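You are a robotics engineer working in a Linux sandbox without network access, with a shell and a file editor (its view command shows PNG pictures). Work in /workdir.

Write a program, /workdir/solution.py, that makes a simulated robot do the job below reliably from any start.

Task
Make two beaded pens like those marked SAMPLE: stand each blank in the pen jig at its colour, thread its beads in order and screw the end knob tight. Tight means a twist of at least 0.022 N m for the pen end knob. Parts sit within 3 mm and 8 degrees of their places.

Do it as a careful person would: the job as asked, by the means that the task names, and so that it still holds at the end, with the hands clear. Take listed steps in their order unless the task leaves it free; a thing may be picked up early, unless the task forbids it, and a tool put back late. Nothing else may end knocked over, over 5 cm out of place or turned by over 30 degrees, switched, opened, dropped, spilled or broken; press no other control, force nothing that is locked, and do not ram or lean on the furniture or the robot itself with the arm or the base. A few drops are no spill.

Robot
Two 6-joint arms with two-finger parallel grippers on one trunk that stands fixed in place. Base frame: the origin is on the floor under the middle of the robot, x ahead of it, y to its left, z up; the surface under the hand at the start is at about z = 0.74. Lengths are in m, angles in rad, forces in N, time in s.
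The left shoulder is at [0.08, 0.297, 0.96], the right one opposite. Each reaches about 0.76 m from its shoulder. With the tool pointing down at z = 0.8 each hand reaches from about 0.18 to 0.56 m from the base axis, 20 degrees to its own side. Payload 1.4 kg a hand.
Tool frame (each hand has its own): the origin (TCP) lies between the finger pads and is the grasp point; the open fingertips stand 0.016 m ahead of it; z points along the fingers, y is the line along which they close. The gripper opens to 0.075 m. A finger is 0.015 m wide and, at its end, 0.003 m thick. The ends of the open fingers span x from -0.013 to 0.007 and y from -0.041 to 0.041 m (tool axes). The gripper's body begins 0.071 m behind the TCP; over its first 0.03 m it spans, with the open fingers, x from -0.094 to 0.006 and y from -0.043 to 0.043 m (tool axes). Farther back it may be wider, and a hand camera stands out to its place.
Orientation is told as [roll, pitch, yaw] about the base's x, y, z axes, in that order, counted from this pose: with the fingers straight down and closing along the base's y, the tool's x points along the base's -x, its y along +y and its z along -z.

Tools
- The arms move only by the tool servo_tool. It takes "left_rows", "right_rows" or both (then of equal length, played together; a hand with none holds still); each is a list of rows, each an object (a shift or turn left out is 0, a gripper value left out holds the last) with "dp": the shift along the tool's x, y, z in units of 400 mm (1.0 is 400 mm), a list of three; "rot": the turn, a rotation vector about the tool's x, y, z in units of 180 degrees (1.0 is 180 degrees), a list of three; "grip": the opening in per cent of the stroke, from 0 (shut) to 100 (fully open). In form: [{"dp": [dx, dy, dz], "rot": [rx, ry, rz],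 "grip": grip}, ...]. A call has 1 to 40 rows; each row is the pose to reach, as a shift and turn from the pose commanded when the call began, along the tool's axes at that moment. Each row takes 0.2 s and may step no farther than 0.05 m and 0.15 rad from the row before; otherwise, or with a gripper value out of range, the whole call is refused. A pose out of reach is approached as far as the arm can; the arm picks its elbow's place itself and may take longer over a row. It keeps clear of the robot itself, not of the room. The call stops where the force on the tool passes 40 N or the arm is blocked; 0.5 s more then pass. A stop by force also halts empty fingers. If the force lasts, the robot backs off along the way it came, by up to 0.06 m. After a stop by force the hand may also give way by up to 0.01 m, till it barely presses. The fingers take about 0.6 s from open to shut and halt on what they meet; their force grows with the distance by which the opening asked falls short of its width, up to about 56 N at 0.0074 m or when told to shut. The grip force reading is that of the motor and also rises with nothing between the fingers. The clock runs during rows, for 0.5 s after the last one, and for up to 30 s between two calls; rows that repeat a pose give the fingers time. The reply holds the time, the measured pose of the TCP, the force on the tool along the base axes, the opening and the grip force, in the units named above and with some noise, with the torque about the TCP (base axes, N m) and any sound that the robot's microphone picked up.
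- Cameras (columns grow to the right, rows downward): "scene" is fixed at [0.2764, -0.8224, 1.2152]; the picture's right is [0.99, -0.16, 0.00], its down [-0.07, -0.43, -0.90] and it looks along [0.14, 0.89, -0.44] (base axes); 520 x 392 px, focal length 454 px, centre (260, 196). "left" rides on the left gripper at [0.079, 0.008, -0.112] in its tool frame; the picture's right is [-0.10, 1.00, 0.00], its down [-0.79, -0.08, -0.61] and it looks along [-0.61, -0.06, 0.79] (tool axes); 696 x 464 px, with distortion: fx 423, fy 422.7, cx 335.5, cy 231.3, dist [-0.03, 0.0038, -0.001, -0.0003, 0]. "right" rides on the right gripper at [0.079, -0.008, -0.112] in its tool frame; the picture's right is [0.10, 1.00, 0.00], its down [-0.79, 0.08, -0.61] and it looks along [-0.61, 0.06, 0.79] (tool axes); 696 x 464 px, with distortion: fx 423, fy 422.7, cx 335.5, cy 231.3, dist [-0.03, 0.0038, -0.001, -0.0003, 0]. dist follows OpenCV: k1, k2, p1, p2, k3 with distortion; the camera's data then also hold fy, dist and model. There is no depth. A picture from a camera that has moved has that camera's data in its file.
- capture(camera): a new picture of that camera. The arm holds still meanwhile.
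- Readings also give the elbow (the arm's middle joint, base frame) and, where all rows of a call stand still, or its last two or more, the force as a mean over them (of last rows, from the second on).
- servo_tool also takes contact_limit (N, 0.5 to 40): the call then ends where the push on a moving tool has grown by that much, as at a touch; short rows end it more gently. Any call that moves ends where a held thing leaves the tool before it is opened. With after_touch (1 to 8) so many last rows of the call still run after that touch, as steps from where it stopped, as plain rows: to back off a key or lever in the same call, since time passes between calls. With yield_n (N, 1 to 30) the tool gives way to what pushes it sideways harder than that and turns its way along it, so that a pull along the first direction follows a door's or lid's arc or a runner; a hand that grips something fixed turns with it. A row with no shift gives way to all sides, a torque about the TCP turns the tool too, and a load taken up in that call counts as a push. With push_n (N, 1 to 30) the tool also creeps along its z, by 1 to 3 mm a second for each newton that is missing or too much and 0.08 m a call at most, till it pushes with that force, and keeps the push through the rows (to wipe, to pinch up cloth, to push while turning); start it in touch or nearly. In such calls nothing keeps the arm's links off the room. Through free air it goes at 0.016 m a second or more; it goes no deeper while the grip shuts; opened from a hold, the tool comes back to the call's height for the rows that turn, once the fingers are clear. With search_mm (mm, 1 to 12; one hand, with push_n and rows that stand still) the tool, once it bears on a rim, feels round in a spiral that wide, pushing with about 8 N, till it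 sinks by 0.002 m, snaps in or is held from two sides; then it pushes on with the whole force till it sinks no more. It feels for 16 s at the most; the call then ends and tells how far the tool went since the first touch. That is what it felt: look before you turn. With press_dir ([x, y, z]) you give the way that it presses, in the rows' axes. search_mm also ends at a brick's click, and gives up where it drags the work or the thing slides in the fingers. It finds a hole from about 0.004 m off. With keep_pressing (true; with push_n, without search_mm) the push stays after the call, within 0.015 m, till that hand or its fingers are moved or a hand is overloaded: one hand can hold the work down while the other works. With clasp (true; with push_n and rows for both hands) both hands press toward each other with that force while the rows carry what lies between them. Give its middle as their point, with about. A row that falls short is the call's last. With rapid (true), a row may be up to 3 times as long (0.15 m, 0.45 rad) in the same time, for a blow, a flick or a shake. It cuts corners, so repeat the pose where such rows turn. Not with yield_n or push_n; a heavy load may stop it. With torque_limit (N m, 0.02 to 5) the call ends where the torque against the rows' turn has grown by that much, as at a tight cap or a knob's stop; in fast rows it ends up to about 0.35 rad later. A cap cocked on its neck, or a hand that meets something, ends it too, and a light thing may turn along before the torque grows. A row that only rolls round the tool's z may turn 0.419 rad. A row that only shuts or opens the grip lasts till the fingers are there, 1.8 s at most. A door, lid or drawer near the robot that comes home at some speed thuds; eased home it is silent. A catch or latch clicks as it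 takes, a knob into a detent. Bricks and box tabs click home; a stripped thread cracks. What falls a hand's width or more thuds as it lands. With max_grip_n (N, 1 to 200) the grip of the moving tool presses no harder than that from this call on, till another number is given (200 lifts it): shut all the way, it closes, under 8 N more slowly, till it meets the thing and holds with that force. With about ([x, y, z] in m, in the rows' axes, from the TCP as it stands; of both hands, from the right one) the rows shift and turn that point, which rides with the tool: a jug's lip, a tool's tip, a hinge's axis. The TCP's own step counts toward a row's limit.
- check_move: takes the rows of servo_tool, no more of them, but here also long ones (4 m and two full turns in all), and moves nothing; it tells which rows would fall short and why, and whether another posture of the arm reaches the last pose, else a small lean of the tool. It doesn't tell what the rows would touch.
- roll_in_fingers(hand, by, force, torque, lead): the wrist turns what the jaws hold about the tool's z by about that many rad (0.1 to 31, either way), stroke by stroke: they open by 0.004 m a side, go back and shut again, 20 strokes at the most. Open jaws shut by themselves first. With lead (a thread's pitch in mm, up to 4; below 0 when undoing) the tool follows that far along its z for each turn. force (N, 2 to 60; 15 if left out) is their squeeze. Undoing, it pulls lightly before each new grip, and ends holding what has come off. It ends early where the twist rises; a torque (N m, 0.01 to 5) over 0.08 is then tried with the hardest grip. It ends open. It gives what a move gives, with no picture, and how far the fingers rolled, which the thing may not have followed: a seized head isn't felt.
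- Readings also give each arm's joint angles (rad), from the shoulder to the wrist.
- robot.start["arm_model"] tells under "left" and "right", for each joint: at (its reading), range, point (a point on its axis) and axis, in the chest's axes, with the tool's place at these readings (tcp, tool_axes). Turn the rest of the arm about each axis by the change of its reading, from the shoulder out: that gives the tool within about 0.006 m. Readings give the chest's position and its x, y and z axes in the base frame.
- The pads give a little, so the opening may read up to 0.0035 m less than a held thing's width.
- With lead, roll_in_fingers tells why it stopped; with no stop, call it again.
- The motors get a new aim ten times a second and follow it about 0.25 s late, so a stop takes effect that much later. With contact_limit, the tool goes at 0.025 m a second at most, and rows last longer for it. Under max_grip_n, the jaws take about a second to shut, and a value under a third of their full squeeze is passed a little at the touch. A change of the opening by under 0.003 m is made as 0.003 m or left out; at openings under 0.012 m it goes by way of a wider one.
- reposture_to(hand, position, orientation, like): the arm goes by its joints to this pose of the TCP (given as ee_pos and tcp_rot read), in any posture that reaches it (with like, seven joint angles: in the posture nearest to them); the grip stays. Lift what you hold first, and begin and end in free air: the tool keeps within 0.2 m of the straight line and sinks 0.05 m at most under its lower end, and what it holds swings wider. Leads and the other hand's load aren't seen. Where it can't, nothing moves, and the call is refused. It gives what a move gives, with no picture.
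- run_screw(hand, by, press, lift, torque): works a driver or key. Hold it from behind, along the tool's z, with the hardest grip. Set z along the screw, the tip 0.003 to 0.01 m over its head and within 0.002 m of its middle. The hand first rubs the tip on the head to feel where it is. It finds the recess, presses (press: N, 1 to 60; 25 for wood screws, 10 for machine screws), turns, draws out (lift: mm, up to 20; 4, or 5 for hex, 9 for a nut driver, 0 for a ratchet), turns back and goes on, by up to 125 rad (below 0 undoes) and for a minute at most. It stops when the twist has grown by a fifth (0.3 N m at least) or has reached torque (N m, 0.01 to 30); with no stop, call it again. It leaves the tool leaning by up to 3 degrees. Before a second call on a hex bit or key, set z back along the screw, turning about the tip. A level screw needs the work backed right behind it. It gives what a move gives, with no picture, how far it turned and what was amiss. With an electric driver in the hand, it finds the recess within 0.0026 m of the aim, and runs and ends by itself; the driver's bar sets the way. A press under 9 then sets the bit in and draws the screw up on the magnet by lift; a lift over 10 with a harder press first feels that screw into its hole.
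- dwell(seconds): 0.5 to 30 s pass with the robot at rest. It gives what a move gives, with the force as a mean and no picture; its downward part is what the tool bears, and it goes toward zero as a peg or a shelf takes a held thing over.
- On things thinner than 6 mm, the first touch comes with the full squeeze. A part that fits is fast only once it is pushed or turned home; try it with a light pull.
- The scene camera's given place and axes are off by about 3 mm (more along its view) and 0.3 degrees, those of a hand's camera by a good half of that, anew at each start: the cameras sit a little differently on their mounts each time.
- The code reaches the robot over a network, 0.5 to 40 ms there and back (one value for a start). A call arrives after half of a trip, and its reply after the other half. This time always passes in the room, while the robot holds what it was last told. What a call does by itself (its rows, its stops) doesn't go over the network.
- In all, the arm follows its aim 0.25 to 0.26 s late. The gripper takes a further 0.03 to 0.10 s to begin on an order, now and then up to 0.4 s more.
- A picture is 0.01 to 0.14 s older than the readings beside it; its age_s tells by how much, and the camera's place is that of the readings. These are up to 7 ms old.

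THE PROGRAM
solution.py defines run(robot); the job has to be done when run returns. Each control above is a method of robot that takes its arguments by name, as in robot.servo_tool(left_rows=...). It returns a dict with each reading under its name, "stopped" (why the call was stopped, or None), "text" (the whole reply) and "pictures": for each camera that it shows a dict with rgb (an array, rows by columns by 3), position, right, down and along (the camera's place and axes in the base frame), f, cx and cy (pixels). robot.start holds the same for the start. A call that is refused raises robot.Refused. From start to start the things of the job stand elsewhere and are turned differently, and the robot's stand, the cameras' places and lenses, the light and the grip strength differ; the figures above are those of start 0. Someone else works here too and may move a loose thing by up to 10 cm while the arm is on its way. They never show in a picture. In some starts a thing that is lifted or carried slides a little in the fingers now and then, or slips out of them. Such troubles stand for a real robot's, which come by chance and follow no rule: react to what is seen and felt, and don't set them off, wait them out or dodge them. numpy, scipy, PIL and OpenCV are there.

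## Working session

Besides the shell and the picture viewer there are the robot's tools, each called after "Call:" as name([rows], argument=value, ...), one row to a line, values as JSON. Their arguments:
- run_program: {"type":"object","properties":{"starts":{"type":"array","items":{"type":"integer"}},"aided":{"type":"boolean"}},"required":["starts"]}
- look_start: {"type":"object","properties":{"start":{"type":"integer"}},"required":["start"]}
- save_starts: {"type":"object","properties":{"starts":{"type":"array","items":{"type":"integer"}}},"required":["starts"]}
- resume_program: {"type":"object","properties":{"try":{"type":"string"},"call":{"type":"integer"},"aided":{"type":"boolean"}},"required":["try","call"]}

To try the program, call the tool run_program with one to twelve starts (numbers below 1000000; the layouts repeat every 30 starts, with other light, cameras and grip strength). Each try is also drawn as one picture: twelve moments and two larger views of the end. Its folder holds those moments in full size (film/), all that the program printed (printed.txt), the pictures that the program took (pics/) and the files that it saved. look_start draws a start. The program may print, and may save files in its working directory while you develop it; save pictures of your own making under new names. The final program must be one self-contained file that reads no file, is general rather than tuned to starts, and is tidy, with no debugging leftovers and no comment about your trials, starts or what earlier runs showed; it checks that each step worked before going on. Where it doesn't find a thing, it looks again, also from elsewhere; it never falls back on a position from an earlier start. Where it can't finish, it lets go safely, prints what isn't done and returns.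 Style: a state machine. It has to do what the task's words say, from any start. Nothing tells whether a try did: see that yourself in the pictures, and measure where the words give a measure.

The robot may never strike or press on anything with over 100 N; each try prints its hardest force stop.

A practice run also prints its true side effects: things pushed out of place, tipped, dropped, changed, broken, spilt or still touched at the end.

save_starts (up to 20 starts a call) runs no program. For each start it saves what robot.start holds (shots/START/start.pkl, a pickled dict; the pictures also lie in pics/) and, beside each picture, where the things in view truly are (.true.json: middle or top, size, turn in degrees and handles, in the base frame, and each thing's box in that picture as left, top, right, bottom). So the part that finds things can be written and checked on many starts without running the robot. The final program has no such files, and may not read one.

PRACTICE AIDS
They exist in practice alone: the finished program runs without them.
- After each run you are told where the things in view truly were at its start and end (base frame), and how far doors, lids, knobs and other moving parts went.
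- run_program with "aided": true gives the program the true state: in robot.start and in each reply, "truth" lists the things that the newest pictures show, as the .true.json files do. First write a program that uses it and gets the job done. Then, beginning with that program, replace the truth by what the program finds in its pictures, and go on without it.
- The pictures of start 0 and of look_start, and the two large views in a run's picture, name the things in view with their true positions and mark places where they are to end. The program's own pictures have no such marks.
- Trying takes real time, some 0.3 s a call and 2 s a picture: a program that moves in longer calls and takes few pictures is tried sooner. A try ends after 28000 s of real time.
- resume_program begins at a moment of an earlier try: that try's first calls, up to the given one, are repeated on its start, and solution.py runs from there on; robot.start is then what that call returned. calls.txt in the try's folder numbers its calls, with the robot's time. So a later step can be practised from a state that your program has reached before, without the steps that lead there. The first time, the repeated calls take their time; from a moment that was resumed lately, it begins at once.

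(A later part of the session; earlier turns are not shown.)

Call:
run_program(starts=[130,131,132,133,134,135,136,137,138,139], aided=false)

```text
start 130: the program ran to its end; ended at 1711 s after 1140 calls; force stops 0; side effects: none; picture: runs/070_start130/film.png
truly, at the start (base frame, m): pink pen blank middle [0.685, 0.02, 0.827], turned -70.0 degrees; cream ball bead middle [0.413, -0.306, 0.756], turned -102.0 degrees; gold spacer bead middle [0.367, -0.332, 0.752], turned -142.0 degrees; red book bead middle [0.573, 0.076, 0.751], turned -27.0 degrees; gold spacer bead middle [0.547, -0.208, 0.744], turned -65.0 degrees; pink ball bead middle [0.403, 0.014, 0.748], turned 74.0 degrees; teal pen blank middle [0.665, 0.077, 0.827], turned -70.0 degrees; purple cube bead middle [0.44, 0.159, 0.755], turned -104.0 degrees; yellow daisy bead middle [0.53, -0.417, 0.745], turned -105.0 degrees; white barrel bead middle [0.386, -0.206, 0.758], turned -102.0 degrees; gold spacer bead middle [0.391, -0.262, 0.752], turned 43.0 degrees; green ball bead middle [0.496, 0.089, 0.748], turned 5.0 degrees; pen end knob middle [0.488, 0.222, 0.747], turned 77.0 degrees; pen end knob middle [0.393, 0.171, 0.756], turned -104.0 degrees; bead board middle [0.422, 0.187, 0.746], turned -104.0 degrees; blue ball bead middle [0.415, 0.26, 0.756], turned -104.0 degrees
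truly, at the end (base frame, m): pink pen blank middle [0.497, -0.006, 0.828], turned -103.0 degrees; cream ball bead middle [0.496, -0.007, 0.842], turned -90.0 degrees; gold spacer bead middle [0.495, -0.075, 0.884], turned -98.0 degrees; red book bead middle [0.495, -0.008, 0.869], turned -66.0 degrees; gold spacer bead middle [0.496, -0.008, 0.854], turned -55.0 degrees; pink ball bead middle [0.495, -0.009, 0.896], turned 48.0 degrees; teal pen blank middle [0.497, -0.075, 0.828], turned -105.0 degrees; purple cube bead middle [0.496, -0.076, 0.841], turned -121.0 degrees; yellow daisy bead middle [0.496, -0.075, 0.854], turned -75.0 degrees; white barrel bead middle [0.496, -0.075, 0.869], turned -98.0 degrees; gold spacer bead middle [0.495, -0.008, 0.884], turned 45.0 degrees; green ball bead middle [0.495, -0.075, 0.896], turned 5.0 degrees; pen end knob middle [0.494, -0.009, 0.913], turned 141.0 degrees; pen end knob middle [0.495, -0.076, 0.913], turned -71.0 degrees; orange cube bead middle [0.366, -0.296, 0.755], turned -102.0 degrees; bead board middle [0.394, -0.279, 0.746], turned -102.0 degrees
inspect: the green ball is no longer where it was
The pink pen is done.
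The teal pen is done.

start 131: the program ran to its end; ended at 1684 s after 1100 calls; force stops 0; side effects: none; picture: runs/070_start131/film.png
truly, at the start (base frame, m): pink pen blank middle [0.6, -0.01, 0.827], turned -107.0 degrees; cream ball bead middle [0.471, -0.28, 0.749], turned 45.0 degrees; gold spacer bead middle [0.368, -0.286, 0.752], turned -119.0 degrees; red book bead middle [0.43, 0.18, 0.749], turned -166.0 degrees; gold spacer bead middle [0.552, -0.155, 0.744], turned -173.0 degrees; pink ball bead middle [0.521, 0.101, 0.748], turned -95.0 degrees; teal pen blank middle [0.617, 0.048, 0.827], turned -107.0 degrees; purple cube bead middle [0.469, 0.092, 0.747], turned -75.0 degrees; yellow daisy bead middle [0.546, -0.257, 0.745], turned 81.0 degrees; white barrel bead middle [0.445, -0.184, 0.758], turned -15.0 degrees; gold spacer bead middle [0.413, -0.206, 0.752], turned -119.0 degrees; pen end knob middle [0.387, 0.231, 0.756], turned -84.0 degrees; pen end knob middle [0.349, 0.134, 0.756], turned -84.0 degrees; blue ball bead middle [0.339, 0.226, 0.756], turned -84.0 degrees; bead board middle [0.37, 0.16, 0.746], turned -84.0 degrees; letter f block middle [0.453, 0.335, 0.752], turned -95.0 degrees
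truly, at the end (base frame, m): pink pen blank middle [0.497, -0.006, 0.828], turned -139.0 degrees; cream ball bead middle [0.497, -0.006, 0.842], turned 103.0 degrees; gold spacer bead middle [0.496, -0.075, 0.884], turned -114.0 degrees; red book bead middle [0.496, -0.006, 0.869], turned -72.0 degrees; gold spacer bead middle [0.496, -0.007, 0.884], turned 162.0 degrees; pink ball bead middle [0.495, -0.006, 0.896], turned -155.0 degrees; teal pen blank middle [0.497, -0.075, 0.828], turned -127.0 degrees; purple cube bead middle [0.497, -0.075, 0.841], turned -71.0 degrees; yellow daisy bead middle [0.496, -0.075, 0.854], turned 106.0 degrees; white barrel bead middle [0.496, -0.075, 0.869], turned -9.0 degrees; gold spacer bead middle [0.497, -0.006, 0.854], turned -152.0 degrees; green ball bead middle [0.495, -0.075, 0.896], turned 66.0 degrees; pen end knob middle [0.495, -0.007, 0.913], turned -70.0 degrees; pen end knob middle [0.496, -0.075, 0.913], turned -61.0 degrees; blue ball bead middle [0.338, 0.225, 0.756], turned -84.0 degrees; orange cube bead middle [0.39, -0.246, 0.755], turned -119.0 degrees
inspect: the yellow daisy is no longer where it was
The pink pen is done.
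The teal pen is done.

start 132: the program ran to its end; ended at 1724 s after 1153 calls; force stops 0; side effects: none; picture: runs/070_start132/film.png
truly, at the start (base frame, m): pink pen blank middle [0.634, 0.143, 0.827], turned -65.0 degrees; cream ball bead middle [0.504, -0.304, 0.756], turned 12.0 degrees; gold spacer bead middle [0.459, -0.319, 0.752], turned -90.0 degrees; red book bead middle [0.414, 0.176, 0.759], turned -77.0 degrees; gold spacer bead middle [0.534, -0.142, 0.744], turned 119.0 degrees; pink ball bead middle [0.435, 0.002, 0.748], turned 63.0 degrees; teal pen blank middle [0.609, 0.198, 0.827], turned -65.0 degrees; purple cube bead middle [0.424, 0.132, 0.755], turned -77.0 degrees; yellow daisy bead middle [0.363, -0.356, 0.745], turned -117.0 degrees; white barrel bead middle [0.404, -0.145, 0.75], turned 64.0 degrees; gold spacer bead middle [0.459, -0.227, 0.752], turned -90.0 degrees; green ball bead middle [0.663, -0.01, 0.748], turned 134.0 degrees; pen end knob middle [0.492, 0.138, 0.748], turned -10.0 degrees; pen end knob middle [0.377, 0.121, 0.756], turned -77.0 degrees; blue ball bead middle [0.356, 0.21, 0.756], turned -77.0 degrees; bead board middle [0.395, 0.149, 0.746], turned -77.0 degrees
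truly, at the end (base frame, m): pink pen blank middle [0.497, -0.006, 0.828], turned -139.0 degrees; cream ball bead middle [0.496, -0.006, 0.842], turned 19.0 degrees; gold spacer bead middle [0.496, -0.074, 0.884], turned -111.0 degrees; red book bead middle [0.496, -0.007, 0.869], turned -151.0 degrees; gold spacer bead middle [0.495, -0.007, 0.884], turned 76.0 degrees; pink ball bead middle [0.495, -0.007, 0.896], turned 20.0 degrees; teal pen blank middle [0.497, -0.075, 0.828], turned -53.0 degrees; purple cube bead middle [0.497, -0.074, 0.842], turned -68.0 degrees; yellow daisy bead middle [0.497, -0.074, 0.854], turned -77.0 degrees; white barrel bead middle [0.496, -0.074, 0.869], turned 95.0 degrees; gold spacer bead middle [0.496, -0.007, 0.854], turned -96.0 degrees; green ball bead middle [0.495, -0.074, 0.896], turned 11.0 degrees; pen end knob middle [0.495, -0.074, 0.913], turned 23.0 degrees; pen end knob middle [0.496, -0.007, 0.913], turned -52.0 degrees; blue ball bead middle [0.356, 0.209, 0.756], turned -77.0 degrees; letter f block middle [0.453, 0.335, 0.752], turned -95.0 degrees
inspect: the white barrel is no longer where it was
The pink pen is done.
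The teal pen is done.

start 133: the program ran to its end; ended at 1855 s after 1220 calls; force stops 0; side effects: none; picture: runs/070_start133/film.png
truly, at the start (base frame, m): pink pen blank middle [0.672, 0.008, 0.827], turned -122.0 degrees; cream ball bead middle [0.415, -0.303, 0.756], turned -95.0 degrees; gold spacer bead middle [0.363, -0.344, 0.752], turned -95.0 degrees; red book bead middle [0.436, 0.011, 0.746], turned -72.0 degrees; gold spacer bead middle [0.593, -0.208, 0.744], turned 89.0 degrees; pink ball bead middle [0.484, -0.004, 0.748], turned 105.0 degrees; teal pen blank middle [0.704, 0.058, 0.827], turned -122.0 degrees; purple cube bead middle [0.631, -0.092, 0.747], turned 8.0 degrees; yellow daisy bead middle [0.42, -0.509, 0.745], turned -28.0 degrees; white barrel bead middle [0.437, -0.155, 0.75], turned -6.0 degrees; gold spacer bead middle [0.371, -0.253, 0.752], turned -95.0 degrees; green ball bead middle [0.573, -0.035, 0.748], turned 143.0 degrees; pen end knob middle [0.486, 0.07, 0.748], turned 117.0 degrees; pen end knob middle [0.336, -0.044, 0.756], turned -94.0 degrees; blue ball bead middle [0.344, 0.048, 0.756], turned -94.0 degrees; orange cube bead middle [0.367, -0.299, 0.755], turned -95.0 degrees
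truly, at the end (base frame, m): pink pen blank middle [0.497, -0.104, 0.828], turned -127.0 degrees; cream ball bead middle [0.497, -0.104, 0.842], turned -73.0 degrees; gold spacer bead middle [0.501, -0.175, 0.884], turned -118.0 degrees; red book bead middle [0.496, -0.103, 0.869], turned -143.0 degrees; gold spacer bead middle [0.496, -0.103, 0.884], turned 104.0 degrees; pink ball bead middle [0.496, -0.103, 0.896], turned 99.0 degrees; teal pen blank middle [0.499, -0.175, 0.828], turned -108.0 degrees; purple cube bead middle [0.499, -0.174, 0.842], turned 20.0 degrees; yellow daisy bead middle [0.5, -0.175, 0.854], turned 16.0 degrees; white barrel bead middle [0.5, -0.175, 0.869], turned 0.0 degrees; gold spacer bead middle [0.497, -0.104, 0.854], turned -73.0 degrees; green ball bead middle [0.501, -0.175, 0.896], turned 140.0 degrees; pen end knob middle [0.501, -0.175, 0.913], turned 149.0 degrees; pen end knob middle [0.495, -0.103, 0.913], turned -46.0 degrees; orange cube bead middle [0.367, -0.299, 0.755], turned -95.0 degrees; bead board middle [0.393, -0.278, 0.746], turned -95.0 degrees
The pink pen is done.
The teal pen is done.

start 134: the program ran to its end; ended at 1579 s after 1057 calls; force stops 0; side effects: none; picture: runs/070_start134/film.png
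truly, at the start (base frame, m): pink pen blank middle [0.692, 0.05, 0.827], turned -71.0 degrees; cream ball bead middle [0.494, -0.258, 0.756], turned -18.0 degrees; gold spacer bead middle [0.444, -0.298, 0.752], turned 135.0 degrees; red book bead middle [0.495, 0.266, 0.759], turned -86.0 degrees; gold spacer bead middle [0.625, -0.047, 0.744], turned 138.0 degrees; pink ball bead middle [0.341, 0.086, 0.748], turned 91.0 degrees; teal pen blank middle [0.673, 0.106, 0.827], turned -71.0 degrees; purple cube bead middle [0.498, 0.22, 0.755], turned -86.0 degrees; yellow daisy bead middle [0.487, -0.3, 0.753], turned -117.0 degrees; white barrel bead middle [0.318, -0.036, 0.75], turned -55.0 degrees; gold spacer bead middle [0.5, -0.193, 0.752], turned -77.0 degrees; green ball bead middle [0.597, 0.022, 0.748], turned 66.0 degrees; pen end knob middle [0.492, 0.312, 0.756], turned -86.0 degrees; pen end knob middle [0.451, 0.217, 0.756], turned -86.0 degrees; blue ball bead middle [0.444, 0.308, 0.756], turned -86.0 degrees; bead board middle [0.473, 0.241, 0.746], turned -86.0 degrees
truly, at the end (base frame, m): pink pen blank middle [0.497, 0.044, 0.828], turned -62.0 degrees; cream ball bead middle [0.497, 0.044, 0.842], turned 16.0 degrees; gold spacer bead middle [0.497, 0.043, 0.884], turned -158.0 degrees; red book bead middle [0.497, 0.044, 0.869], turned -120.0 degrees; gold spacer bead middle [0.496, -0.026, 0.884], turned 136.0 degrees; pink ball bead middle [0.496, 0.043, 0.896], turned 97.0 degrees; teal pen blank middle [0.497, -0.026, 0.828], turned -62.0 degrees; purple cube bead middle [0.496, -0.026, 0.841], turned -140.0 degrees; yellow daisy bead middle [0.496, -0.026, 0.854], turned -93.0 degrees; white barrel bead middle [0.496, -0.026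, 0.869], turned -83.0 degrees; gold spacer bead middle [0.497, 0.044, 0.854], turned -48.0 degrees; green ball bead middle [0.495, -0.027, 0.896], turned 47.0 degrees; pen end knob middle [0.495, -0.027, 0.913], turned -35.0 degrees; pen end knob middle [0.495, 0.043, 0.913], turned -48.0 degrees; blue ball bead middle [0.444, 0.309, 0.756], turned -86.0 degrees; letter f block middle [0.453, 0.385, 0.752], turned -95.0 degrees
The pink pen is done.
The teal pen is done.

start 135: the program ran to its end; ended at 1506 s after 997 calls; force stops 0; side effects: none; picture: runs/070_start135/film.png
truly, at the start (base frame, m): pink pen blank middle [0.651, 0.131, 0.827], turned -74.0 degrees; cream ball bead middle [0.533, -0.099, 0.748], turned -9.0 degrees; gold spacer bead middle [0.386, -0.283, 0.752], turned -91.0 degrees; red book bead middle [0.554, 0.204, 0.751], turned 157.0 degrees; gold spacer bead middle [0.626, -0.025, 0.744], turned -12.0 degrees; pink ball bead middle [0.317, 0.021, 0.748], turned 30.0 degrees; teal pen blank middle [0.635, 0.189, 0.827], turned -74.0 degrees; purple cube bead middle [0.516, 0.192, 0.755], turned -166.0 degrees; yellow daisy bead middle [0.434, -0.284, 0.753], turned -91.0 degrees; white barrel bead middle [0.375, -0.001, 0.75], turned 53.0 degrees; gold spacer bead middle [0.388, -0.191, 0.752], turned -91.0 degrees; green ball bead middle [0.652, 0.031, 0.748], turned -92.0 degrees; pen end knob middle [0.495, 0.302, 0.756], turned 147.0 degrees; pen end knob middle [0.458, 0.202, 0.756], turned -90.0 degrees; blue ball bead middle [0.458, 0.294, 0.756], turned -90.0 degrees; orange cube bead middle [0.387, -0.237, 0.755], turned -91.0 degrees
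truly, at the end (base frame, m): pink pen blank middle [0.498, 0.044, 0.828], turned -124.0 degrees; cream ball bead middle [0.498, 0.043, 0.842], turned -2.0 degrees; gold spacer bead middle [0.495, -0.025, 0.884], turned -109.0 degrees; red book bead middle [0.498, 0.042, 0.869], turned 140.0 degrees; gold spacer bead middle [0.498, 0.041, 0.884], turned -12.0 degrees; pink ball bead middle [0.498, 0.041, 0.896], turned 43.0 degrees; teal pen blank middle [0.497, -0.025, 0.828], turned -70.0 degrees; purple cube bead middle [0.496, -0.025, 0.841], turned 151.0 degrees; yellow daisy bead middle [0.496, -0.025, 0.854], turned -58.0 degrees; white barrel bead middle [0.496, -0.025, 0.869], turned 45.0 degrees; gold spacer bead middle [0.498, 0.042, 0.854], turned -79.0 degrees; green ball bead middle [0.495, -0.025, 0.896], turned -102.0 degrees; pen end knob middle [0.495, -0.025, 0.913], turned 80.0 degrees; pen end knob middle [0.498, 0.041, 0.913], turned -58.0 degrees; orange cube bead middle [0.386, -0.238, 0.755], turned -91.0 degrees; blue ball bead middle [0.458, 0.294, 0.756], turned -90.0 degrees
The pink pen is done.
The teal pen is done.

start 136: the program ran to its end; ended at 1779 s after 1173 calls; force stops 0; side effects: none; picture: runs/070_start136/film.png
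truly, at the start (base frame, m): pink pen blank middle [0.666, 0.033, 0.827], turned -105.0 degrees; cream ball bead middle [0.382, -0.249, 0.756], turned -54.0 degrees; gold spacer bead middle [0.37, -0.314, 0.752], turned -54.0 degrees; red book bead middle [0.442, 0.214, 0.759], turned -89.0 degrees; gold spacer bead middle [0.547, -0.161, 0.744], turned -66.0 degrees; pink ball bead middle [0.387, 0.0, 0.748], turned -48.0 degrees; teal pen blank middle [0.681, 0.091, 0.827], turned -105.0 degrees; purple cube bead middle [0.598, 0.059, 0.747], turned 178.0 degrees; yellow daisy bead middle [0.4, -0.384, 0.745], turned 12.0 degrees; white barrel bead middle [0.576, -0.082, 0.75], turned 43.0 degrees; gold spacer bead middle [0.288, -0.25, 0.748], turned 146.0 degrees; green ball bead middle [0.56, 0.018, 0.748], turned 84.0 degrees; pen end knob middle [0.458, 0.265, 0.756], turned -88.0 degrees; pen end knob middle [0.395, 0.142, 0.756], turned -5.0 degrees; blue ball bead middle [0.41, 0.263, 0.756], turned -88.0 degrees; bead board middle [0.437, 0.195, 0.746], turned -88.0 degrees
truly, at the end (base frame, m): pink pen blank middle [0.497, -0.005, 0.828], turned -133.0 degrees; cream ball bead middle [0.497, -0.004, 0.842], turned -40.0 degrees; gold spacer bead middle [0.497, -0.004, 0.854], turned -12.0 degrees; red book bead middle [0.496, -0.004, 0.869], turned -140.0 degrees; gold spacer bead middle [0.497, -0.004, 0.884], turned -59.0 degrees; pink ball bead middle [0.496, -0.004, 0.896], turned -50.0 degrees; teal pen blank middle [0.497, -0.075, 0.828], turned -107.0 degrees; purple cube bead middle [0.496, -0.075, 0.841], turned 124.0 degrees; yellow daisy bead middle [0.496, -0.075, 0.854], turned 27.0 degrees; white barrel bead middle [0.496,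 -0.075, 0.869], turned -23.0 degrees; gold spacer bead middle [0.496, -0.075, 0.884], turned 124.0 degrees; green ball bead middle [0.495, -0.075, 0.896], turned 118.0 degrees; pen end knob middle [0.495, -0.075, 0.913], turned -52.0 degrees; pen end knob middle [0.496, -0.004, 0.913], turned 27.0 degrees; orange cube bead middle [0.342, -0.278, 0.755], turned -54.0 degrees; bead board middle [0.348, -0.245, 0.746], turned -54.0 degrees
pick: the fingers did not close on the gold spacer as expected
The pink pen is done.
The teal pen is done.

start 137: the program ran to its end; ended at 1837 s after 1208 calls; force stops 0; side effects: none; picture: runs/070_start137/film.png
truly, at the start (base frame, m): pink pen blank middle [0.695, -0.042, 0.827], turned -106.0 degrees; cream ball bead middle [0.601, -0.409, 0.748], turned -134.0 degrees; gold spacer bead middle [0.476, -0.483, 0.744], turned -180.0 degrees; red book bead middle [0.549, 0.004, 0.751], turned 8.0 degrees; gold spacer bead middle [0.626, -0.175, 0.744], turned -5.0 degrees; pink ball bead middle [0.39, -0.061, 0.748], turned 81.0 degrees; teal pen blank middle [0.711, 0.016, 0.827], turned -106.0 degrees; purple cube bead middle [0.485, 0.123, 0.747], turned -148.0 degrees; yellow daisy bead middle [0.532, -0.483, 0.745], turned 87.0 degrees; white barrel bead middle [0.348, -0.163, 0.75], turned 75.0 degrees; gold spacer bead middle [0.459, -0.327, 0.752], turned -90.0 degrees; green ball bead middle [0.487, 0.039, 0.756], turned -52.0 degrees; pen end knob middle [0.412, 0.178, 0.756], turned -59.0 degrees; pen end knob middle [0.418, 0.074, 0.756], turned -59.0 degrees; blue ball bead middle [0.371, 0.153, 0.756], turned -59.0 degrees; bead board middle [0.427, 0.106, 0.746], turned -59.0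 degrees
truly, at the end (base frame, m): pink pen blank middle [0.497, -0.106, 0.828], turned -104.0 degrees; cream ball bead middle [0.497, -0.106, 0.842], turned -108.0 degrees; gold spacer bead middle [0.496, -0.106, 0.854], turned -143.0 degrees; red book bead middle [0.495, -0.106, 0.869], turned 43.0 degrees; gold spacer bead middle [0.496, -0.176, 0.884], turned 5.0 degrees; pink ball bead middle [0.495, -0.107, 0.896], turned 41.0 degrees; teal pen blank middle [0.497, -0.175, 0.828], turned -113.0 degrees; purple cube bead middle [0.497, -0.176, 0.841], turned -28.0 degrees; yellow daisy bead middle [0.496, -0.176, 0.854], turned 125.0 degrees; white barrel bead middle [0.496, -0.176, 0.869], turned 62.0 degrees; gold spacer bead middle [0.495, -0.107, 0.884], turned -80.0 degrees; green ball bead middle [0.495, -0.176, 0.896], turned 18.0 degrees; pen end knob middle [0.495, -0.106, 0.913], turned -48.0 degrees; pen end knob middle [0.496, -0.176, 0.913], turned -36.0 degrees; orange cube bead middle [0.459, -0.373, 0.755], turned -90.0 degrees; letter r block middle [0.453, 0.355, 0.752], turned -85.0 degrees
inspect: the red book is no longer where it was
pick: the fingers cannot get at the red book
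The pink pen is done.
The teal pen is done.

start 138: the program ran to its end; ended at 2189 s after 1436 calls; force stops 0; side effects: none; picture: runs/070_start138/film.png
truly, at the start (base frame, m): pink pen blank middle [0.624, 0.057, 0.827], turned -124.0 degrees; cream ball bead middle [0.487, -0.341, 0.756], turned 23.0 degrees; gold spacer bead middle [0.446, -0.365, 0.752], turned -90.0 degrees; red book bead middle [0.459, 0.18, 0.759], turned -98.0 degrees; gold spacer bead middle [0.483, -0.169, 0.747], turned -131.0 degrees; pink ball bead middle [0.356, -0.001, 0.748], turned -103.0 degrees; teal pen blank middle [0.658, 0.107, 0.827], turned -124.0 degrees; purple cube bead middle [0.452, 0.134, 0.755], turned -98.0 degrees; yellow daisy bead middle [0.56, -0.349, 0.745], turned 147.0 degrees; white barrel bead middle [0.46, -0.145, 0.747], turned 156.0 degrees; gold spacer bead middle [0.269, -0.221, 0.744], turned 137.0 degrees; green ball bead middle [0.425, -0.073, 0.748], turned 96.0 degrees; pen end knob middle [0.545, 0.122, 0.748], turned -169.0 degrees; pen end knob middle [0.403, 0.151, 0.756], turned 167.0 degrees; blue ball bead middle [0.418, 0.232, 0.756], turned -98.0 degrees; bead board middle [0.432, 0.16, 0.746], turned -98.0 degrees
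truly, at the end (base frame, m): pink pen blank middle [0.497, -0.056, 0.828], turned -121.0 degrees; cream ball bead middle [0.497, -0.056, 0.842], turned 84.0 degrees; gold spacer bead middle [0.496, -0.056, 0.854], turned 1.0 degrees; red book bead middle [0.496, -0.057, 0.869], turned -127.0 degrees; gold spacer bead middle [0.495, -0.057, 0.884], turned -136.0 degrees; pink ball bead middle [0.495, -0.057, 0.896], turned -120.0 degrees; teal pen blank middle [0.497, -0.124, 0.828], turned -152.0 degrees; purple cube bead middle [0.496, -0.124, 0.841], turned -162.0 degrees; yellow daisy bead middle [0.497, -0.124, 0.854], turned 174.0 degrees; white barrel bead middle [0.496, -0.124, 0.869], turned -148.0 degrees; gold spacer bead middle [0.496, -0.124, 0.884], turned 103.0 degrees; green ball bead middle [0.495, -0.124, 0.896], turned 82.0 degrees; pen end knob middle [0.495, -0.124, 0.913], turned -130.0 degrees; pen end knob middle [0.495, -0.057, 0.913], turned -146.0 degrees; blue ball bead middle [0.417, 0.231, 0.756], turned -98.0 degrees; orange cube bead middle [0.446, -0.318, 0.755], turned -90.0 degrees
inspect: the gold spacer is no longer where it was
inspect: no white barrel is in view
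The pink pen is done.
The teal pen is done.

start 139: the program ran to its end; ended at 1721 s after 1130 calls; force stops 0; side effects: none; picture: runs/070_start139/film.png
truly, at the start (base frame, m): pink pen blank middle [0.653, 0.046, 0.827], turned -92.0 degrees; cream ball bead middle [0.54, -0.396, 0.756], turned 158.0 degrees; gold spacer bead middle [0.425, -0.479, 0.744], turned 128.0 degrees; red book bead middle [0.507, 0.093, 0.759], turned -90.0 degrees; gold spacer bead middle [0.428, -0.195, 0.744], turned -166.0 degrees; pink ball bead middle [0.348, -0.095, 0.748], turned 163.0 degrees; teal pen blank middle [0.655, 0.106, 0.827], turned -92.0 degrees; purple cube bead middle [0.507, 0.047, 0.755], turned -90.0 degrees; yellow daisy bead middle [0.383, -0.411, 0.745], turned -154.0 degrees; white barrel bead middle [0.405, -0.159, 0.75], turned 130.0 degrees; gold spacer bead middle [0.482, -0.344, 0.752], turned -88.0 degrees; green ball bead middle [0.566, -0.042, 0.748], turned 138.0 degrees; pen end knob middle [0.507, 0.139, 0.756], turned -90.0 degrees; pen end knob middle [0.459, 0.047, 0.756], turned -90.0 degrees; blue ball bead middle [0.459, 0.139, 0.756], turned -90.0 degrees; letter f block middle [0.453, 0.235, 0.752], turned -95.0 degrees
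truly, at the end (base frame, m): pink pen blank middle [0.497, -0.106, 0.828], turned -99.0 degrees; cream ball bead middle [0.497, -0.106, 0.842], turned -178.0 degrees; gold spacer bead middle [0.495, -0.175, 0.884], turned 175.0 degrees; red book bead middle [0.496, -0.106, 0.869], turned -134.0 degrees; gold spacer bead middle [0.496, -0.106, 0.884], turned -159.0 degrees; pink ball bead middle [0.495, -0.107, 0.896], turned 134.0 degrees; teal pen blank middle [0.497, -0.175, 0.828], turned -128.0 degrees; purple cube bead middle [0.497, -0.175, 0.842], turned -74.0 degrees; yellow daisy bead middle [0.496, -0.175, 0.854], turned -112.0 degrees; white barrel bead middle [0.496, -0.175, 0.869], turned 130.0 degrees; gold spacer bead middle [0.497, -0.106, 0.854], turned -55.0 degrees; green ball bead middle [0.495, -0.175, 0.896], turned 130.0 degrees; pen end knob middle [0.495, -0.175, 0.913], turned -81.0 degrees; pen end knob middle [0.495, -0.106, 0.913], turned -45.0 degrees; orange cube bead middle [0.483, -0.39, 0.755], turned -88.0 degrees; bead board middle [0.506, -0.366, 0.746], turned -88.0 degrees
pick: the gold spacer is no longer where it was
The pink pen is done.
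The teal pen is done.
```

```bash
cd /workdir; ls runs/070_start130 runs/070_start130/film; python -c "
import cv2;print(cv2.imread('runs/070_start130/film.png').shape)"; for s in 130 133 138; do grep -i -E 'thud|crack|slip|leaves|left the' runs/070_start$s/calls.txt | head -3; done; tail -5 runs/070_start130/calls.txt | cut -c1-250
```

```text
runs/070_start130:
calls.txt
film
film.png
pics
printed.txt
solution.py

runs/070_start130/film:
00_0s.png
01_76s.png
02_119s.png
03_185s.png
04_292s.png
05_408s.png
06_622s.png
07_811s.png
08_999s.png
09_1234s.png
10_1442s.png
11_1711s.png
(1000, 1280, 3)
1136 1703.8 s servo_tool
1137 1704.7 s servo_tool
1138 1706.7 s servo_tool
1139 1706.8 s check_move
1140 1711.2 s servo_tool
```

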